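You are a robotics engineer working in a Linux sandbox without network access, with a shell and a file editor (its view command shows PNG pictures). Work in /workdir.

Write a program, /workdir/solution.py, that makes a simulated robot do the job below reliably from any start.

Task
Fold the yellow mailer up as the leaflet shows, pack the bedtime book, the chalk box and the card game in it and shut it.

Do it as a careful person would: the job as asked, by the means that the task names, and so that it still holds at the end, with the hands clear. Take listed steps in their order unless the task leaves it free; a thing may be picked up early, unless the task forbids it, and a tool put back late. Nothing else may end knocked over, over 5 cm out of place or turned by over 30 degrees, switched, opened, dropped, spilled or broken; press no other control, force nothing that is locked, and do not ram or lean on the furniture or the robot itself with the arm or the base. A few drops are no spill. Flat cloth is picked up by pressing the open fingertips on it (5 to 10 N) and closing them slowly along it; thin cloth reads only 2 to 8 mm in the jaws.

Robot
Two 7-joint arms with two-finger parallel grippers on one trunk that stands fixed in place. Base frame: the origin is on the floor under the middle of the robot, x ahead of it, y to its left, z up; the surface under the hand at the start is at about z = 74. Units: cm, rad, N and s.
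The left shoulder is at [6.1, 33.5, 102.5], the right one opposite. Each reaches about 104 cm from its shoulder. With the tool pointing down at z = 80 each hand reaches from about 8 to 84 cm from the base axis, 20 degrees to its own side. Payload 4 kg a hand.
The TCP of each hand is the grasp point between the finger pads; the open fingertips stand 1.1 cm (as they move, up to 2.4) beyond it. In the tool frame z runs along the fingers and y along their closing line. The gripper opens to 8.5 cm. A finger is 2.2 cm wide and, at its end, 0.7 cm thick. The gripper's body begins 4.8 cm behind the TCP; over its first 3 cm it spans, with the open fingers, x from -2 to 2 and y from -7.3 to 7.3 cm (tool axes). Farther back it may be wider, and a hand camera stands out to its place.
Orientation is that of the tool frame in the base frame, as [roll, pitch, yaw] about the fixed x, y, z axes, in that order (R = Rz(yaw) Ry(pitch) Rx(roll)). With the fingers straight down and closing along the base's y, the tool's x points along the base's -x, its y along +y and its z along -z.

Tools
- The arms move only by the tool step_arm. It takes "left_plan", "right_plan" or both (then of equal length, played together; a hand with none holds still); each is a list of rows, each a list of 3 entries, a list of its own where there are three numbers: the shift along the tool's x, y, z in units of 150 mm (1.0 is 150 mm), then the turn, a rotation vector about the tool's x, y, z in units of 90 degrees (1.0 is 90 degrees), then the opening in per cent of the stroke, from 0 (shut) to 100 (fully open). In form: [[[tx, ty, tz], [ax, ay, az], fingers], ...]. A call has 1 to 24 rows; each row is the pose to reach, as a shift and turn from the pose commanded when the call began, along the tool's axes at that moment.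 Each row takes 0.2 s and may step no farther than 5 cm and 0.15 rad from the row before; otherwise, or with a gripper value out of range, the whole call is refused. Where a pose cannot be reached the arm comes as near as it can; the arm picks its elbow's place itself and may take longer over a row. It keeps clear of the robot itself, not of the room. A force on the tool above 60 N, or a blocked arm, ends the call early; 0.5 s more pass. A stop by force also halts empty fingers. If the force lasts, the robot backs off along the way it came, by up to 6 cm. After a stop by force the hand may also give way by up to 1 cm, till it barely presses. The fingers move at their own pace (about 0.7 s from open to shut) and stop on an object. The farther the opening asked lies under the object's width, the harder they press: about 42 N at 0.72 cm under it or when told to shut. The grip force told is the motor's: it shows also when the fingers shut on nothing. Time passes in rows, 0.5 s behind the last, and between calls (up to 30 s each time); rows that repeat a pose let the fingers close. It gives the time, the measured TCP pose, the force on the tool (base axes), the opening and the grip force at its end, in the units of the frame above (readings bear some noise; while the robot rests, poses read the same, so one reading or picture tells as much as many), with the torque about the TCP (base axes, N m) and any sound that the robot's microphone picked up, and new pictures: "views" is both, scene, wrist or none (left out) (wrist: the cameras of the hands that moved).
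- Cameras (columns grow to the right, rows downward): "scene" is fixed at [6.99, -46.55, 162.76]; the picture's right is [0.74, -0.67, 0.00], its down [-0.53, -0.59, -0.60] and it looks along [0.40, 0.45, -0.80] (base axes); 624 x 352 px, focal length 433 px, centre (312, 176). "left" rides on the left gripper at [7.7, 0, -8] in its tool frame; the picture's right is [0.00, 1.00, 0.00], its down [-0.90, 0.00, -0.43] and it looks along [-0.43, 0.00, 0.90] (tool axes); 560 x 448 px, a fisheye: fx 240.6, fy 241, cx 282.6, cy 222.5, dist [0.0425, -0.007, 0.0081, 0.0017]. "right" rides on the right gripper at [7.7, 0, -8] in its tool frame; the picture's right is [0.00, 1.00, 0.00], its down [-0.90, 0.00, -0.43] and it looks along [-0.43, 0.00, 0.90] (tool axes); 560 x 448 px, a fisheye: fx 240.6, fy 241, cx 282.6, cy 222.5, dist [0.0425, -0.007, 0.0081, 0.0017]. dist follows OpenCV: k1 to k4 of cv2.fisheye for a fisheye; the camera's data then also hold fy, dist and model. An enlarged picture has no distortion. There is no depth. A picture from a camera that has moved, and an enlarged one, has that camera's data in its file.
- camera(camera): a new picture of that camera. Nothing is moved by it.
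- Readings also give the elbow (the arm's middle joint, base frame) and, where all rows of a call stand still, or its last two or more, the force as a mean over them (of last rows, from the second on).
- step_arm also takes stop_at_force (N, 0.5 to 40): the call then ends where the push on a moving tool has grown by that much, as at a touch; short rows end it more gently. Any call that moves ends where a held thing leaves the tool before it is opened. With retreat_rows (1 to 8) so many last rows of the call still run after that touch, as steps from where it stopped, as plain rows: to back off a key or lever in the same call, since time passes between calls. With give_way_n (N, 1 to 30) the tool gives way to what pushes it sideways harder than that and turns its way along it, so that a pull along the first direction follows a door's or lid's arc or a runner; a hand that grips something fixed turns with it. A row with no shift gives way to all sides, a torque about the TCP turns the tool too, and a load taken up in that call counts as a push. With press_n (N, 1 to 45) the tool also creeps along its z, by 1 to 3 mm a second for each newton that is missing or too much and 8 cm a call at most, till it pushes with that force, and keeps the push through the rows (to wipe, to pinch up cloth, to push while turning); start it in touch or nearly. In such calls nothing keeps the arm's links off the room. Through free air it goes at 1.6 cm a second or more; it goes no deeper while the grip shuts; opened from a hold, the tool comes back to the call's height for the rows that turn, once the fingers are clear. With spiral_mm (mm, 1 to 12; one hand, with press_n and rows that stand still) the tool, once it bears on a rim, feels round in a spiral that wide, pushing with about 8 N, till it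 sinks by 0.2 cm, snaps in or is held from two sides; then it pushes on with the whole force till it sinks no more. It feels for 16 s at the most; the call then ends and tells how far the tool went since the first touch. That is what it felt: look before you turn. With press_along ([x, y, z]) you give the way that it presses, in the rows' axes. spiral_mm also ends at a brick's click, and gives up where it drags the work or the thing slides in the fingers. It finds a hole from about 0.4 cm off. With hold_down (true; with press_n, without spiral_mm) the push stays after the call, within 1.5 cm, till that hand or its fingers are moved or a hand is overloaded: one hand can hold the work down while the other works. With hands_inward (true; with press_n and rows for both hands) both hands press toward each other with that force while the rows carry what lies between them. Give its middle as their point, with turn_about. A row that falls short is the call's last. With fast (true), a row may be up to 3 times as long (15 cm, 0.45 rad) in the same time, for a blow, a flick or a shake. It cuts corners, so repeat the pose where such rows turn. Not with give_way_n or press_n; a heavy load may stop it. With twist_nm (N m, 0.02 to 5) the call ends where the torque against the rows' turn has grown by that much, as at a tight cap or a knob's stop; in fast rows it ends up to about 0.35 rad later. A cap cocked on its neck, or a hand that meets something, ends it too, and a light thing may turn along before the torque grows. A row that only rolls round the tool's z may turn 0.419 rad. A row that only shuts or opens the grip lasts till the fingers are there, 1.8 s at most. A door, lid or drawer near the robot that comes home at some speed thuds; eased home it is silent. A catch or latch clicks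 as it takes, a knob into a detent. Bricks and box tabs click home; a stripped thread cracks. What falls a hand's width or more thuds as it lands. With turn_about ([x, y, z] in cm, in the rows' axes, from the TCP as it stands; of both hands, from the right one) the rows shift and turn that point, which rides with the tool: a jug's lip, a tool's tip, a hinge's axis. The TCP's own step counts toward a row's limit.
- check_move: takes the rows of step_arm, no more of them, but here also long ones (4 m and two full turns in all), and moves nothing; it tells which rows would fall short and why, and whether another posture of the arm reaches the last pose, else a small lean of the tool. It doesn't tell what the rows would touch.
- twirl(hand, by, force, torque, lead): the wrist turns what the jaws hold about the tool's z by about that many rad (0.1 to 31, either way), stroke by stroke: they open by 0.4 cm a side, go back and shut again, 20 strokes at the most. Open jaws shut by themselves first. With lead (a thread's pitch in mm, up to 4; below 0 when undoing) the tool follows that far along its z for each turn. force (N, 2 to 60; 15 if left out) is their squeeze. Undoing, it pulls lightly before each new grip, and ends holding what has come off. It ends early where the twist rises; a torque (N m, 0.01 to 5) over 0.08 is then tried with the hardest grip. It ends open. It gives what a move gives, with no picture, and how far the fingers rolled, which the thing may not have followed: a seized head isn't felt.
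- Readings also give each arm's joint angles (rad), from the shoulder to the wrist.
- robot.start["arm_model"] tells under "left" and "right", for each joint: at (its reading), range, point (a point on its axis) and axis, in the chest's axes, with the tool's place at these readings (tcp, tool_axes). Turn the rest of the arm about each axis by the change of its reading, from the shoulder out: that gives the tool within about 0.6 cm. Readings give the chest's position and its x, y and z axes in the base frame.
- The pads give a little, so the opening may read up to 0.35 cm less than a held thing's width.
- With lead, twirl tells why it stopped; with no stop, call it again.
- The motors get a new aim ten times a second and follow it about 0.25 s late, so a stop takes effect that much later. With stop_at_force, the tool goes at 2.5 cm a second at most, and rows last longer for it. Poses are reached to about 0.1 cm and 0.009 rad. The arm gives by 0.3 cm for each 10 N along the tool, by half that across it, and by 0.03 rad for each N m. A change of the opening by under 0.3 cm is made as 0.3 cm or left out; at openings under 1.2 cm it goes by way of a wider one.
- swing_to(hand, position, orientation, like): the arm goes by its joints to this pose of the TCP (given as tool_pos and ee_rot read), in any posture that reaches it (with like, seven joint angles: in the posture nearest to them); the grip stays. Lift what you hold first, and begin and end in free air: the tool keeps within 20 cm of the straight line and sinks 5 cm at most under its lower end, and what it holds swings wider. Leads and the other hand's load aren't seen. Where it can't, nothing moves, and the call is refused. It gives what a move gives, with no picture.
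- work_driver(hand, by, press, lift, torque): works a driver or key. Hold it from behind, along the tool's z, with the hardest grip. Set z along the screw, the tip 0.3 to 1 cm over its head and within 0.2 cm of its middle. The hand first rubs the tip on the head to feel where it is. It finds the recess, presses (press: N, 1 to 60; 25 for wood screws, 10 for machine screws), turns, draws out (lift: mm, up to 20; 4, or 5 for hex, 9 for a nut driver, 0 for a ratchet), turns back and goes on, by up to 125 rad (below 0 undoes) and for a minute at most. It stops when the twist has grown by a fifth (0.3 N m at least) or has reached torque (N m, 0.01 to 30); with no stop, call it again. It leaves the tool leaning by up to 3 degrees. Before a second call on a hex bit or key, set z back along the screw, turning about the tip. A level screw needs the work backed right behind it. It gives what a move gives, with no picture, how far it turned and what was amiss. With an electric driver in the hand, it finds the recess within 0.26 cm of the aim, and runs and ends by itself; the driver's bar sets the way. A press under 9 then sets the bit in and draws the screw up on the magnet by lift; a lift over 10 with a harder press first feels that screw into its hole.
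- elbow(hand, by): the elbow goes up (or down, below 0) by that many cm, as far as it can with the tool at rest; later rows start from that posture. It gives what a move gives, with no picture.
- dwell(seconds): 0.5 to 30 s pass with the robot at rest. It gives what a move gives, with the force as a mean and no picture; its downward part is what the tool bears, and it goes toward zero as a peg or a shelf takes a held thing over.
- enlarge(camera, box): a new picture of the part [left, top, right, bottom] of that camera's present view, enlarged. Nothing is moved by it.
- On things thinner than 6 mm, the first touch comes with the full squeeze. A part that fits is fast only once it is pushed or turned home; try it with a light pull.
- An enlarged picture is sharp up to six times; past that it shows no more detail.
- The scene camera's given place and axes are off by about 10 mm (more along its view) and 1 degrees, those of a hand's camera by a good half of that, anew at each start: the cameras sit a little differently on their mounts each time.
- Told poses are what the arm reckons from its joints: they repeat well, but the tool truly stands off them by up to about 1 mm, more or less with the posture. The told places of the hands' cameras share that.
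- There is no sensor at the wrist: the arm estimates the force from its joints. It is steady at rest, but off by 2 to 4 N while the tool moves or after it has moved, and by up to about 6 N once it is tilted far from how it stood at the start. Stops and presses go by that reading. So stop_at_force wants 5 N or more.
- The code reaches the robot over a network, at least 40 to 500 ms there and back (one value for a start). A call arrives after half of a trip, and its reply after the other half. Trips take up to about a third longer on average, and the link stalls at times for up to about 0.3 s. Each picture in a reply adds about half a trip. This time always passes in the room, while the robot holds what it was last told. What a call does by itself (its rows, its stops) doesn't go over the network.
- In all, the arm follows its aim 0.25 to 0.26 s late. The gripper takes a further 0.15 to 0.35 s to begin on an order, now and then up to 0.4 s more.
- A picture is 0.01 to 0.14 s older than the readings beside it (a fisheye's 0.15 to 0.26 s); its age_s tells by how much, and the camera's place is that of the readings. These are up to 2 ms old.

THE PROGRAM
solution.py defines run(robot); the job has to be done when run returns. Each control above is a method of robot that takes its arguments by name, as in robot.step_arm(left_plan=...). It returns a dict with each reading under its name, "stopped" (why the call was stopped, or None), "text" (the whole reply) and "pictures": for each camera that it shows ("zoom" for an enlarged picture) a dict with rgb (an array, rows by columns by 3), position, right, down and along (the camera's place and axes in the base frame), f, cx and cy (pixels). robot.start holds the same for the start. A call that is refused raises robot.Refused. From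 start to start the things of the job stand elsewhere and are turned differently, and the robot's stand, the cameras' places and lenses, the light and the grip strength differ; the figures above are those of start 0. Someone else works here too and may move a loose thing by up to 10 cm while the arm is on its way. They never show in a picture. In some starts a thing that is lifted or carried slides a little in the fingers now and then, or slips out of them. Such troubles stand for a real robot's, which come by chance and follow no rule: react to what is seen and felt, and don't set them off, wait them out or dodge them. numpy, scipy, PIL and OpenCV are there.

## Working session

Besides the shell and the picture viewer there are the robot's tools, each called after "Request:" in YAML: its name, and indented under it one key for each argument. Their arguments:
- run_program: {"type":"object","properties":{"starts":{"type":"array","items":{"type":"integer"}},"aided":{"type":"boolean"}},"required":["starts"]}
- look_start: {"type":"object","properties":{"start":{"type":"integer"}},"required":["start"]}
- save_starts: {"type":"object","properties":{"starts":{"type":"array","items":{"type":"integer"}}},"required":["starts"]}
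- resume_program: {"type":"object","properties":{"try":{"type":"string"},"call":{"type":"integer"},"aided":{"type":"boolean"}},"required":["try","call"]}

Start 0 reads:
clock: 0.0
left_tool_pos: [53.22, 11.15, 97.47]
left_ee_rot: [-3.141, 0.002, -3.142]
left_force: [0.0, 0.0, 0.0]
left_torque: [0.0, 0.0, 0.0]
left_finger_gap: 8.53
left_grip_force: 0.1
left_joint angles: [0.14, 0.613, -0.518, 1.321, 0.302, 1.285, 2.478]
left_elbow: [29.82, 30.32, 137.09]
right_tool_pos: [52.35, -34.51, 98.51]
right_ee_rot: [-3.14, 0.0, 3.141]
right_force: [0.0, 0.0, 0.0]
right_torque: [0.0, 0.0, 0.0]
right_finger_gap: 8.53
right_grip_force: 0.1
right_joint angles: [-0.675, 0.677, -1.136, 1.499, 0.621, 1.363, 2.635]
right_elbow: [25.61, -49.9, 135.61]
chest position: [0.01, 0.02, 102.48]
chest axes: [[1.0, -0.0004, 0.0], [0.0004, 1.0, 0.0], [0.0, 0.0, 1.0]]
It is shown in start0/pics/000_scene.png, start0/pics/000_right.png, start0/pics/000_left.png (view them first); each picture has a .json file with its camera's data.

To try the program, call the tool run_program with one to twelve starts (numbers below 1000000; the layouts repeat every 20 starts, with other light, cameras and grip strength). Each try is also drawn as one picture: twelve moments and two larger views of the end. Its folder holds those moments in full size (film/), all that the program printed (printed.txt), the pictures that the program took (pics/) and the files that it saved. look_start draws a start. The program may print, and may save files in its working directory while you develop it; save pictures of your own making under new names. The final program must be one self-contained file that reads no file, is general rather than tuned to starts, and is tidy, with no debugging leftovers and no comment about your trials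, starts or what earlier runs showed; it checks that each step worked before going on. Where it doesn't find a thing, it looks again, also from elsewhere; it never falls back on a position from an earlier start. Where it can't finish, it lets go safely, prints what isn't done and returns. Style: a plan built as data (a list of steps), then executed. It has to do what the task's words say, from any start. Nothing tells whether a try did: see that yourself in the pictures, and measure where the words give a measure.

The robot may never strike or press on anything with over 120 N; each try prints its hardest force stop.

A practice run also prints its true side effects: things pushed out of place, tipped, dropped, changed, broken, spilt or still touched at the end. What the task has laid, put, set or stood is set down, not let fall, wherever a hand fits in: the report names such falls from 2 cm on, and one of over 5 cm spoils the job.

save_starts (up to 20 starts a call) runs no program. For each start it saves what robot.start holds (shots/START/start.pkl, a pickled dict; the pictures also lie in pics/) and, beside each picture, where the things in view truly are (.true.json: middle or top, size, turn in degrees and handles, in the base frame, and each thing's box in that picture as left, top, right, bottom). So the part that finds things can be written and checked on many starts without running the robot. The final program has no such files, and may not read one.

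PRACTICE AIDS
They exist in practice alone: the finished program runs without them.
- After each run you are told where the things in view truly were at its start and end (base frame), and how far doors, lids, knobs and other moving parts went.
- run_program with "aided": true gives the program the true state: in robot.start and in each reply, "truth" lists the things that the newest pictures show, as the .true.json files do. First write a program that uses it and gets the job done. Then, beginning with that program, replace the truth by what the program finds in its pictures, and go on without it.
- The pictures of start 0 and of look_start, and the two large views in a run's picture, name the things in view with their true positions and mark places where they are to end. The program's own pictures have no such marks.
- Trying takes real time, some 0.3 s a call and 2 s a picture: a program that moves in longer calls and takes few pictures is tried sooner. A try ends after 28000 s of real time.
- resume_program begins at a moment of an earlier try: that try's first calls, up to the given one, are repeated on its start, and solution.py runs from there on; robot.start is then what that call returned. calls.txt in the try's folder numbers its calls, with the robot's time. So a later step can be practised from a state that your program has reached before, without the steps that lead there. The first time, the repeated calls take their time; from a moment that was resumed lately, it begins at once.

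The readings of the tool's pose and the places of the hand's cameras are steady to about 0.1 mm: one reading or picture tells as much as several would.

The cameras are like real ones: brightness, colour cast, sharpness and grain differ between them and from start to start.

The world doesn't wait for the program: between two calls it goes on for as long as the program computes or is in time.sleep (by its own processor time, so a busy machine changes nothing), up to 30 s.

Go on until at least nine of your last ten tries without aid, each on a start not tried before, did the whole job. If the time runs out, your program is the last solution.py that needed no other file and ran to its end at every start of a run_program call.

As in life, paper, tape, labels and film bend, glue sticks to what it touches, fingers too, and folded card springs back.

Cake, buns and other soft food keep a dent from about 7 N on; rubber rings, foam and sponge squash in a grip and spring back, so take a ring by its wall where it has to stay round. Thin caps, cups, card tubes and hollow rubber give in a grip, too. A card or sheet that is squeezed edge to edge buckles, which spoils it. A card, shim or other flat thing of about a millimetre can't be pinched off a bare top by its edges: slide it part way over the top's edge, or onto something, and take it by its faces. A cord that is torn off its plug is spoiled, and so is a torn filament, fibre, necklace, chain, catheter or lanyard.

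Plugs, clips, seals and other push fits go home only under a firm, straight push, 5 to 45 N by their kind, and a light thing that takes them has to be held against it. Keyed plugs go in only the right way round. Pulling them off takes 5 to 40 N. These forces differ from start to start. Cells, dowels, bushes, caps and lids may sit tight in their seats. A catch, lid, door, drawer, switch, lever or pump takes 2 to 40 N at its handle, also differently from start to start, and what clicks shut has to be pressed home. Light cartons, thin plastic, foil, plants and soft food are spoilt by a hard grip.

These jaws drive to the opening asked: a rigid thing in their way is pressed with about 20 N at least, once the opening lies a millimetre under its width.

```bash
cd /workdir; ls -laR . | head -50; cat start0/pics/*.json
```

```text
.:
total 16
drwxr-xr-x  4 agent agent 4096 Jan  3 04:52 .
drwxr-xr-x 22 root  root  4096 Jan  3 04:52 ..
drwxr-xr-x  2 agent agent 4096 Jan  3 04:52 pics
drwxr-xr-x  3 agent agent 4096 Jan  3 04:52 start0

./pics:
total 8
drwxr-xr-x 2 agent agent 4096 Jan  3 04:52 .
drwxr-xr-x 4 agent agent 4096 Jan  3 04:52 ..

./start0:
total 12
drwxr-xr-x 3 agent agent 4096 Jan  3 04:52 .
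drwxr-xr-x 4 agent agent 4096 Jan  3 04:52 ..
drwxr-xr-x 2 agent agent 4096 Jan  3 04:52 pics

./start0/pics:
total 1088
drwxr-xr-x 2 agent agent   4096 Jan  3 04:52 .
drwxr-xr-x 3 agent agent   4096 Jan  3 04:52 ..
-rw-r--r-- 1 agent agent    270 Jan  1  1970 000_left.json
-rw-r--r-- 1 agent agent 376273 Jan  1  1970 000_left.png
-rw-r--r-- 1 agent agent    270 Jan  1  1970 000_right.json
-rw-r--r-- 1 agent agent 365746 Jan  1  1970 000_right.png
-rw-r--r-- 1 agent agent    193 Jan  1  1970 000_scene.json
-rw-r--r-- 1 agent agent 345493 Jan  1  1970 000_scene.png
{"position": [45.63, 11.21, 105.45], "right": [0.0012, 1.0, -0.0011], "down": [0.9022, -0.0007, 0.4313], "along": [0.4313, -0.0014, -0.9022], "f": 240.6, "cx": 282.6, "cy": 222.5, "fy": 241.0, "dist": [0.0425, -0.007, 0.0081, 0.0017], "model": "fisheye", "age_s": 0.237}{"position": [44.75, -34.68, 106.5], "right": [0.0013, 1.0, -0.0023], "down": [0.9027, -0.0001, 0.4301], "along": [0.4301, -0.0027, -0.9027], "f": 240.6, "cx": 282.6, "cy": 222.5, "fy": 241.0, "dist": [0.0425, -0.007, 0.0081, 0.0017], "model": "fisheye", "age_s": 0.221}{"position": [6.99, -46.55, 162.76], "right": [0.7423, -0.67, 0.0], "down": [-0.5347, -0.5924, -0.6026], "along": [0.4037, 0.4473, -0.7981], "f": 432.7, "cx": 312.0, "cy": 176.0, "age_s": 0.04}
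```

View /workdir/start0/pics/000_scene.png

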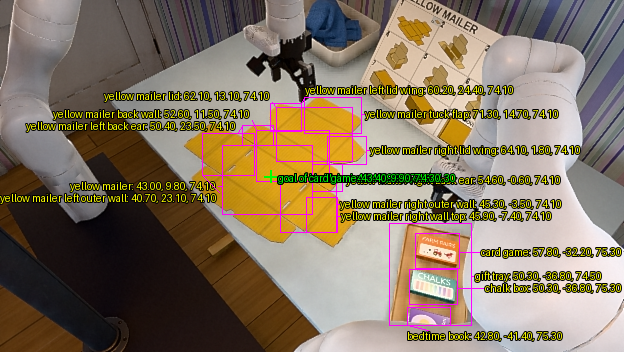

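View /workdir/start0/pics/000_right.png

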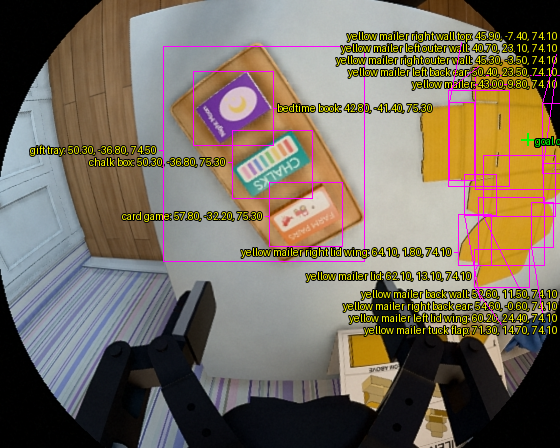

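View /workdir/start0/pics/000_left.png

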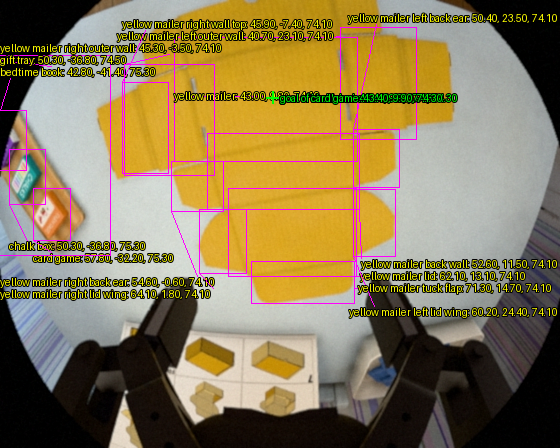

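Request:
save_starts:
  starts: [0,1,2,3,4,5,6,7,8,9,10,11,12,13,14,15,16,17,18,19]

```text
shots/0: start.pkl, pics/000_scene.true.json, pics/000_right.true.json, pics/000_left.true.json
shots/1: start.pkl, pics/000_scene.true.json, pics/000_right.true.json, pics/000_left.true.json
shots/2: start.pkl, pics/000_scene.true.json, pics/000_right.true.json, pics/000_left.true.json
shots/3: start.pkl, pics/000_scene.true.json, pics/000_right.true.json, pics/000_left.true.json
shots/4: start.pkl, pics/000_scene.true.json, pics/000_right.true.json, pics/000_left.true.json
shots/5: start.pkl, pics/000_scene.true.json, pics/000_right.true.json, pics/000_left.true.json
shots/6: start.pkl, pics/000_scene.true.json, pics/000_right.true.json, pics/000_left.true.json
shots/7: start.pkl, pics/000_scene.true.json, pics/000_right.true.json, pics/000_left.true.json
shots/8: start.pkl, pics/000_scene.true.json, pics/000_right.true.json, pics/000_left.true.json
shots/9: start.pkl, pics/000_scene.true.json, pics/000_right.true.json, pics/000_left.true.json
shots/10: start.pkl, pics/000_scene.true.json, pics/000_right.true.json, pics/000_left.true.json
shots/11: start.pkl, pics/000_scene.true.json, pics/000_right.true.json, pics/000_left.true.json
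shots/12: start.pkl, pics/000_scene.true.json, pics/000_right.true.json, pics/000_left.true.json
shots/13: start.pkl, pics/000_scene.true.json, pics/000_right.true.json, pics/000_left.true.json
shots/14: start.pkl, pics/000_scene.true.json, pics/000_right.true.json, pics/000_left.true.json
shots/15: start.pkl, pics/000_scene.true.json, pics/000_right.true.json, pics/000_left.true.json
shots/16: start.pkl, pics/000_scene.true.json, pics/000_right.true.json, pics/000_left.true.json
shots/17: start.pkl, pics/000_scene.true.json, pics/000_right.true.json, pics/000_left.true.json
shots/18: start.pkl, pics/000_scene.true.json, pics/000_right.true.json, pics/000_left.true.json
shots/19: start.pkl, pics/000_scene.true.json, pics/000_right.true.json, pics/000_left.true.json
```

```bash
cd /workdir; nproc; free -g; python3 -c "import sys;print(sys.version)"; pip list 2>/dev/null | head -50; ls -R shots | head -30
```

```text
2
               total        used        free      shared  buff/cache   available
Mem:               3           0           3           0           0           3
Swap:              0           0           0
3.13.15 (main, Aug  5 2026, 12:25:43) [GCC 15.3.0]
shots:
0
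1
10
11
12
13
14
15
16
17
18
19
2
3
4
5
6
7
8
9

shots/0:
pics
start.pkl

shots/0/pics:
000_left.json
000_left.png
000_left.true.json
```

```bash
cd /workdir; python3 -c "
import json
d=json.load(open('shots/0/pics/000_scene.true.json'))
if isinstance(d,dict):
    for k,v in d.items():
        if isinstance(v,list):
            for x in v: print(x)
        else: print(k,v)
else:
    for x in d: print(x)
import pickle
s=pickle.load(open('shots/0/start.pkl','rb'))
for k,v in s.items():
    if k=='pictures':
        for c,p in v.items(): print(c,{a:(b if a!='rgb' else b.shape) for a,b in p.items()})
    else: print(k,v)
"; python3 -c "
import numpy,scipy,cv2,PIL;print(numpy.__version__,scipy.__version__,cv2.__version__,PIL.__version__)
import importlib
for m in ['matplotlib','mujoco','skimage','sklearn','numba']:
    try: importlib.import_module(m); print(m,'ok')
    except Exception as e: print(m,'no')
"
```

```text
time_s 0.0
{'name': 'yellow mailer', 'centre': [43.0, 9.8, 74.1], 'size': [19.6, 12.3, 0.3], 'yaw': -80.0, 'tilt': 0, 'foot_top_z': [74.0, 74.3], 'box': [222, 145, 312, 214]}
{'name': 'bedtime book', 'centre': [42.8, -41.4, 75.3], 'size': [5.6, 8.0, 1.6], 'yaw': 32.0, 'tilt': 0, 'foot_top_z': [74.5, 76.1], 'box': [407, 307, 450, 325]}
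{'name': 'yellow mailer inside', 'top': [43.4, 9.9, 74.3], 'size': [15.2, 9.6], 'yaw': -80.0}
{'name': 'chalk box', 'centre': [50.3, -36.8, 75.3], 'size': [9.2, 4.8, 1.6], 'yaw': -58.0, 'tilt': 0, 'foot_top_z': [74.5, 76.1], 'box': [409, 269, 457, 304]}
{'name': 'card game', 'centre': [57.8, -32.2, 75.3], 'size': [8.8, 5.6, 1.6], 'yaw': -58.0, 'tilt': 0, 'foot_top_z': [74.5, 76.1], 'box': [415, 233, 459, 268]}
{'name': 'yellow mailer back wall', 'centre': [52.6, 11.5, 74.1], 'moves': 'turns', 'axis': [0.17, -0.99, 0.0], 'pivot': [49.0, 10.9, 74.1], 'now': -0.0, 'shut_open': [90.0, 0.0], 'box': [256, 130, 329, 181]}
{'name': 'gift tray', 'centre': [50.3, -36.8, 74.5], 'size': [15.0, 29.0, 1.0], 'yaw': -58.0, 'tilt': 0, 'foot_top_z': [74.0, 75.0], 'box': [389, 223, 471, 325]}
{'name': 'yellow mailer lid', 'centre': [62.1, 13.1, 74.1], 'moves': 'turns', 'axis': [0.17, -0.99, 0.0], 'pivot': [56.2, 12.1, 74.1], 'now': -0.0, 'shut_open': [90.0, 0.0], 'box': [276, 107, 352, 161]}
{'name': 'yellow mailer right back ear', 'centre': [54.6, -0.6, 74.1], 'handles': [[54.6, -2.8, 74.1]], 'moves': 'turns', 'axis': [-0.99, -0.17, 0.0], 'pivot': [54.3, 2.1, 74.1], 'now': 0.0, 'shut_open': [90.0, 0.0], 'box': [312, 164, 342, 191]}
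{'name': 'yellow mailer left back ear', 'centre': [50.4, 23.5, 74.1], 'handles': [[49.7, 25.6, 74.1]], 'moves': 'turns', 'axis': [0.99, 0.17, 0.0], 'pivot': [51.1, 20.8, 74.1], 'now': 0.0, 'shut_open': [90.0, 0.0], 'box': [242, 125, 273, 145]}
{'name': 'yellow mailer right lid wing', 'centre': [64.1, 1.8, 74.1], 'handles': [[65.7, -0.8, 74.1]], 'moves': 'turns', 'axis': [-0.99, -0.17, 0.0], 'pivot': [63.4, 4.5, 74.1], 'now': 0.0, 'shut_open': [90.0, 0.0], 'box': [327, 136, 366, 164]}
{'name': 'yellow mailer left lid wing', 'centre': [60.2, 24.4, 74.1], 'handles': [[60.9, 27.4, 74.1]], 'moves': 'turns', 'axis': [0.99, 0.17, 0.0], 'pivot': [60.5, 21.7, 74.1], 'now': 0.0, 'shut_open': [90.0, 0.0], 'box': [270, 103, 301, 131]}
{'name': 'yellow mailer right outer wall', 'centre': [45.3, -3.5, 74.1], 'moves': 'turns', 'axis': [-0.99, -0.17, 0.0], 'pivot': [44.6, 0.1, 74.1], 'now': 0.0, 'shut_open': [90.0, 0.0], 'box': [280, 181, 336, 232]}
{'name': 'yellow mailer left outer wall', 'centre': [40.7, 23.1, 74.1], 'moves': 'turns', 'axis': [0.99, 0.17, 0.0], 'pivot': [41.3, 19.5, 74.1], 'now': 0.0, 'shut_open': [90.0, 0.0], 'box': [202, 133, 254, 175]}
{'name': 'yellow mailer tuck flap', 'centre': [71.3, 14.7, 74.1], 'handles': [[73.7, 15.1, 74.1]], 'moves': 'turns', 'axis': [0.17, -0.99, 0.0], 'pivot': [68.0, 14.1, 74.1], 'now': -0.0, 'shut_open': [90.0, 0.0], 'box': [304, 97, 361, 133]}
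{'name': 'yellow mailer right wall top', 'centre': [45.9, -7.4, 74.1], 'moves': 'turns', 'axis': [-0.99, -0.17, 0.0], 'pivot': [45.9, -7.1, 74.1], 'now': 0.0, 'shut_open': [90.0, 0.0], 'box': [306, 197, 337, 232]}
stopped None
text clock: 0.0
left_tool_pos: [53.22, 11.15, 97.47]
left_ee_rot: [-3.141, 0.002, -3.142]
left_force: [0.0, 0.0, 0.0]
left_torque: [0.0, 0.0, 0.0]
left_finger_gap: 8.53
left_grip_force: 0.1
left_joint angles: [0.14, 0.613, -0.518, 1.321, 0.302, 1.285, 2.478]
left_elbow: [29.82, 30.32, 137.09]
right_tool_pos: [52.35, -34.51, 98.51]
right_ee_rot: [-3.14, 0.0, 3.141]
right_force: [0.0, 0.0, 0.0]
right_torque: [0.0, 0.0, 0.0]
right_finger_gap: 8.53
right_grip_force: 0.1
right_joint angles: [-0.675, 0.677, -1.136, 1.499, 0.621, 1.363, 2.635]
right_elbow: [25.61, -49.9, 135.61]
chest position: [0.01, 0.02, 102.48]
chest axes: [[1.0, -0.0004, 0.0], [0.0004, 1.0, 0.0], [0.0, 0.0, 1.0]]
clock 0.0
left_tool_pos [53.22, 11.15, 97.47]
left_ee_rot [-3.141, 0.002, -3.142]
left_force [0.0, 0.0, 0.0]
left_torque [0.0, 0.0, 0.0]
left_finger_gap 8.53
left_grip_force 0.1
left_joint angles [0.14, 0.613, -0.518, 1.321, 0.302, 1.285, 2.478]
left_elbow [29.82, 30.32, 137.09]
right_tool_pos [52.35, -34.51, 98.51]
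right_ee_rot [-3.14, 0.0, 3.141]
right_force [0.0, 0.0, 0.0]
right_torque [0.0, 0.0, 0.0]
right_finger_gap 8.53
right_grip_force 0.1
right_joint angles [-0.675, 0.677, -1.136, 1.499, 0.621, 1.363, 2.635]
right_elbow [25.61, -49.9, 135.61]
chest position [0.01, 0.02, 102.48]
chest axes [[1.0, -0.0004, 0.0], [0.0004, 1.0, 0.0], [0.0, 0.0, 1.0]]
scene {'position': array([  6.99, -46.55, 162.76]), 'right': array([ 0.7423, -0.67  ,  0.    ]), 'down': array([-0.5347, -0.5924, -0.6026]), 'along': array([ 0.4037,  0.4473, -0.7981]), 'f': 432.7, 'cx': 312.0, 'cy': 176.0, 'age_s': 0.04, 'rgb': (352, 624, 3)}
right {'position': array([ 44.75, -34.68, 106.5 ]), 'right': array([ 0.0013,  1.    , -0.0023]), 'down': array([ 9.027e-01, -1.000e-04,  4.301e-01]), 'along': array([ 0.4301, -0.0027, -0.9027]), 'f': 240.6, 'cx': 282.6, 'cy': 222.5, 'fy': 241.0, 'dist': array([ 0.0425, -0.007 ,  0.0081,  0.0017]), 'model': 'fisheye', 'age_s': 0.221, 'rgb': (448, 560, 3)}
left {'position': array([ 45.63,  11.21, 105.45]), 'right': array([ 0.0012,  1.    , -0.0011]), 'down': array([ 9.022e-01, -7.000e-04,  4.313e-01]), 'along': array([ 0.4313, -0.0014, -0.9022]), 'f': 240.6, 'cx': 282.6, 'cy': 222.5, 'fy': 241.0, 'dist': array([ 0.0425, -0.007 ,  0.0081,  0.0017]), 'model': 'fisheye', 'age_s': 0.237, 'rgb': (448, 560, 3)}
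arm_model {'left': {'at': [0.13998, 0.61209, -0.51766, 1.32139, 0.30194, 1.28421, 2.47802], 'range': [[-3.05433, 3.05433], [-2.19911, 2.19911], [-3.05433, 3.05433], [0.03491, 2.53073], [-3.05433, 3.05433], [-2.04204, 2.04204], [-3.05433, 3.05433]], 'point': [[6.0, 33.0, -12.84], [6.08, 33.53, 0.0], [18.13, 32.48, 17.22], [29.77, 30.28, 34.62], [45.2, 17.45, 28.93], [53.19, 11.18, 25.94], [53.21, 11.17, 9.19]], 'axis': [[0.0, 0.0, -1.0], [0.1395, 0.9902, 0.0], [0.569, -0.0802, 0.8185], [0.5222, 0.804, -0.2843], [0.7561, -0.5907, -0.2818], [0.6159, 0.7878, 0.001], [0.0014, 0.0002, -1.0]], 'slides': [False, False, False, False, False, False, False], 'tcp': [53.23, 11.18, -5.01], 'tool_axes': [[-1.0, 0.0, -0.0014], [0.0, 1.0, 0.0002], [0.0014, 0.0002, -1.0]]}, 'right': {'at': [-0.67509, 0.67701, -1.13673, 1.49976, 0.62081, 1.3624, 2.63475], 'range': [[-3.05433, 3.05433], [-2.19911, 2.19911], [-3.05433, 3.05433], [0.03491, 2.53073], [-3.05433, 3.05433], [-2.04204, 2.04204], [-3.05433, 3.05433]], 'point': [[6.0, -33.0, -12.84], [5.66, -33.42, 0.0], [15.55, -42.15, 16.4], [25.66, -49.9, 33.16], [43.31, -39.52, 29.2], [52.36, -34.48, 27.0], [52.35, -34.48, 10.25]], 'axis': [[0.0, 0.0, 1.0], [0.625, 0.7807, 0.0], [-0.4891, 0.3915, -0.7795], [-0.2893, 0.7702, 0.5684], [-0.8555, -0.4744, 0.2074], [-0.4851, 0.8745, -0.0008], [0.0001, 0.0009, 1.0]], 'slides': [False, False, False, False, False, False, False], 'tcp': [52.35, -34.5, -3.95], 'tool_axes': [[-1.0, 0.0004, 0.0001], [0.0004, 1.0, -0.0009], [-0.0001, -0.0009, -1.0]]}}
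2.3.5 1.16.1 4.12.0 12.3.0
matplotlib no
mujoco ok
skimage no
sklearn no
numba no
```

```bash
cd /workdir; python3 -c "
from PIL import Image
for j in range(2):
    W=Image.new('RGB',(624*3,352*4))
    for i in range(10):
        W.paste(Image.open(f'shots/{i+10*j}/pics/000_scene.png'),((i%3)*624,(i//3)*352))
    W.save(f'pics/all{j}.png')
"
```

```text
(no output)
```

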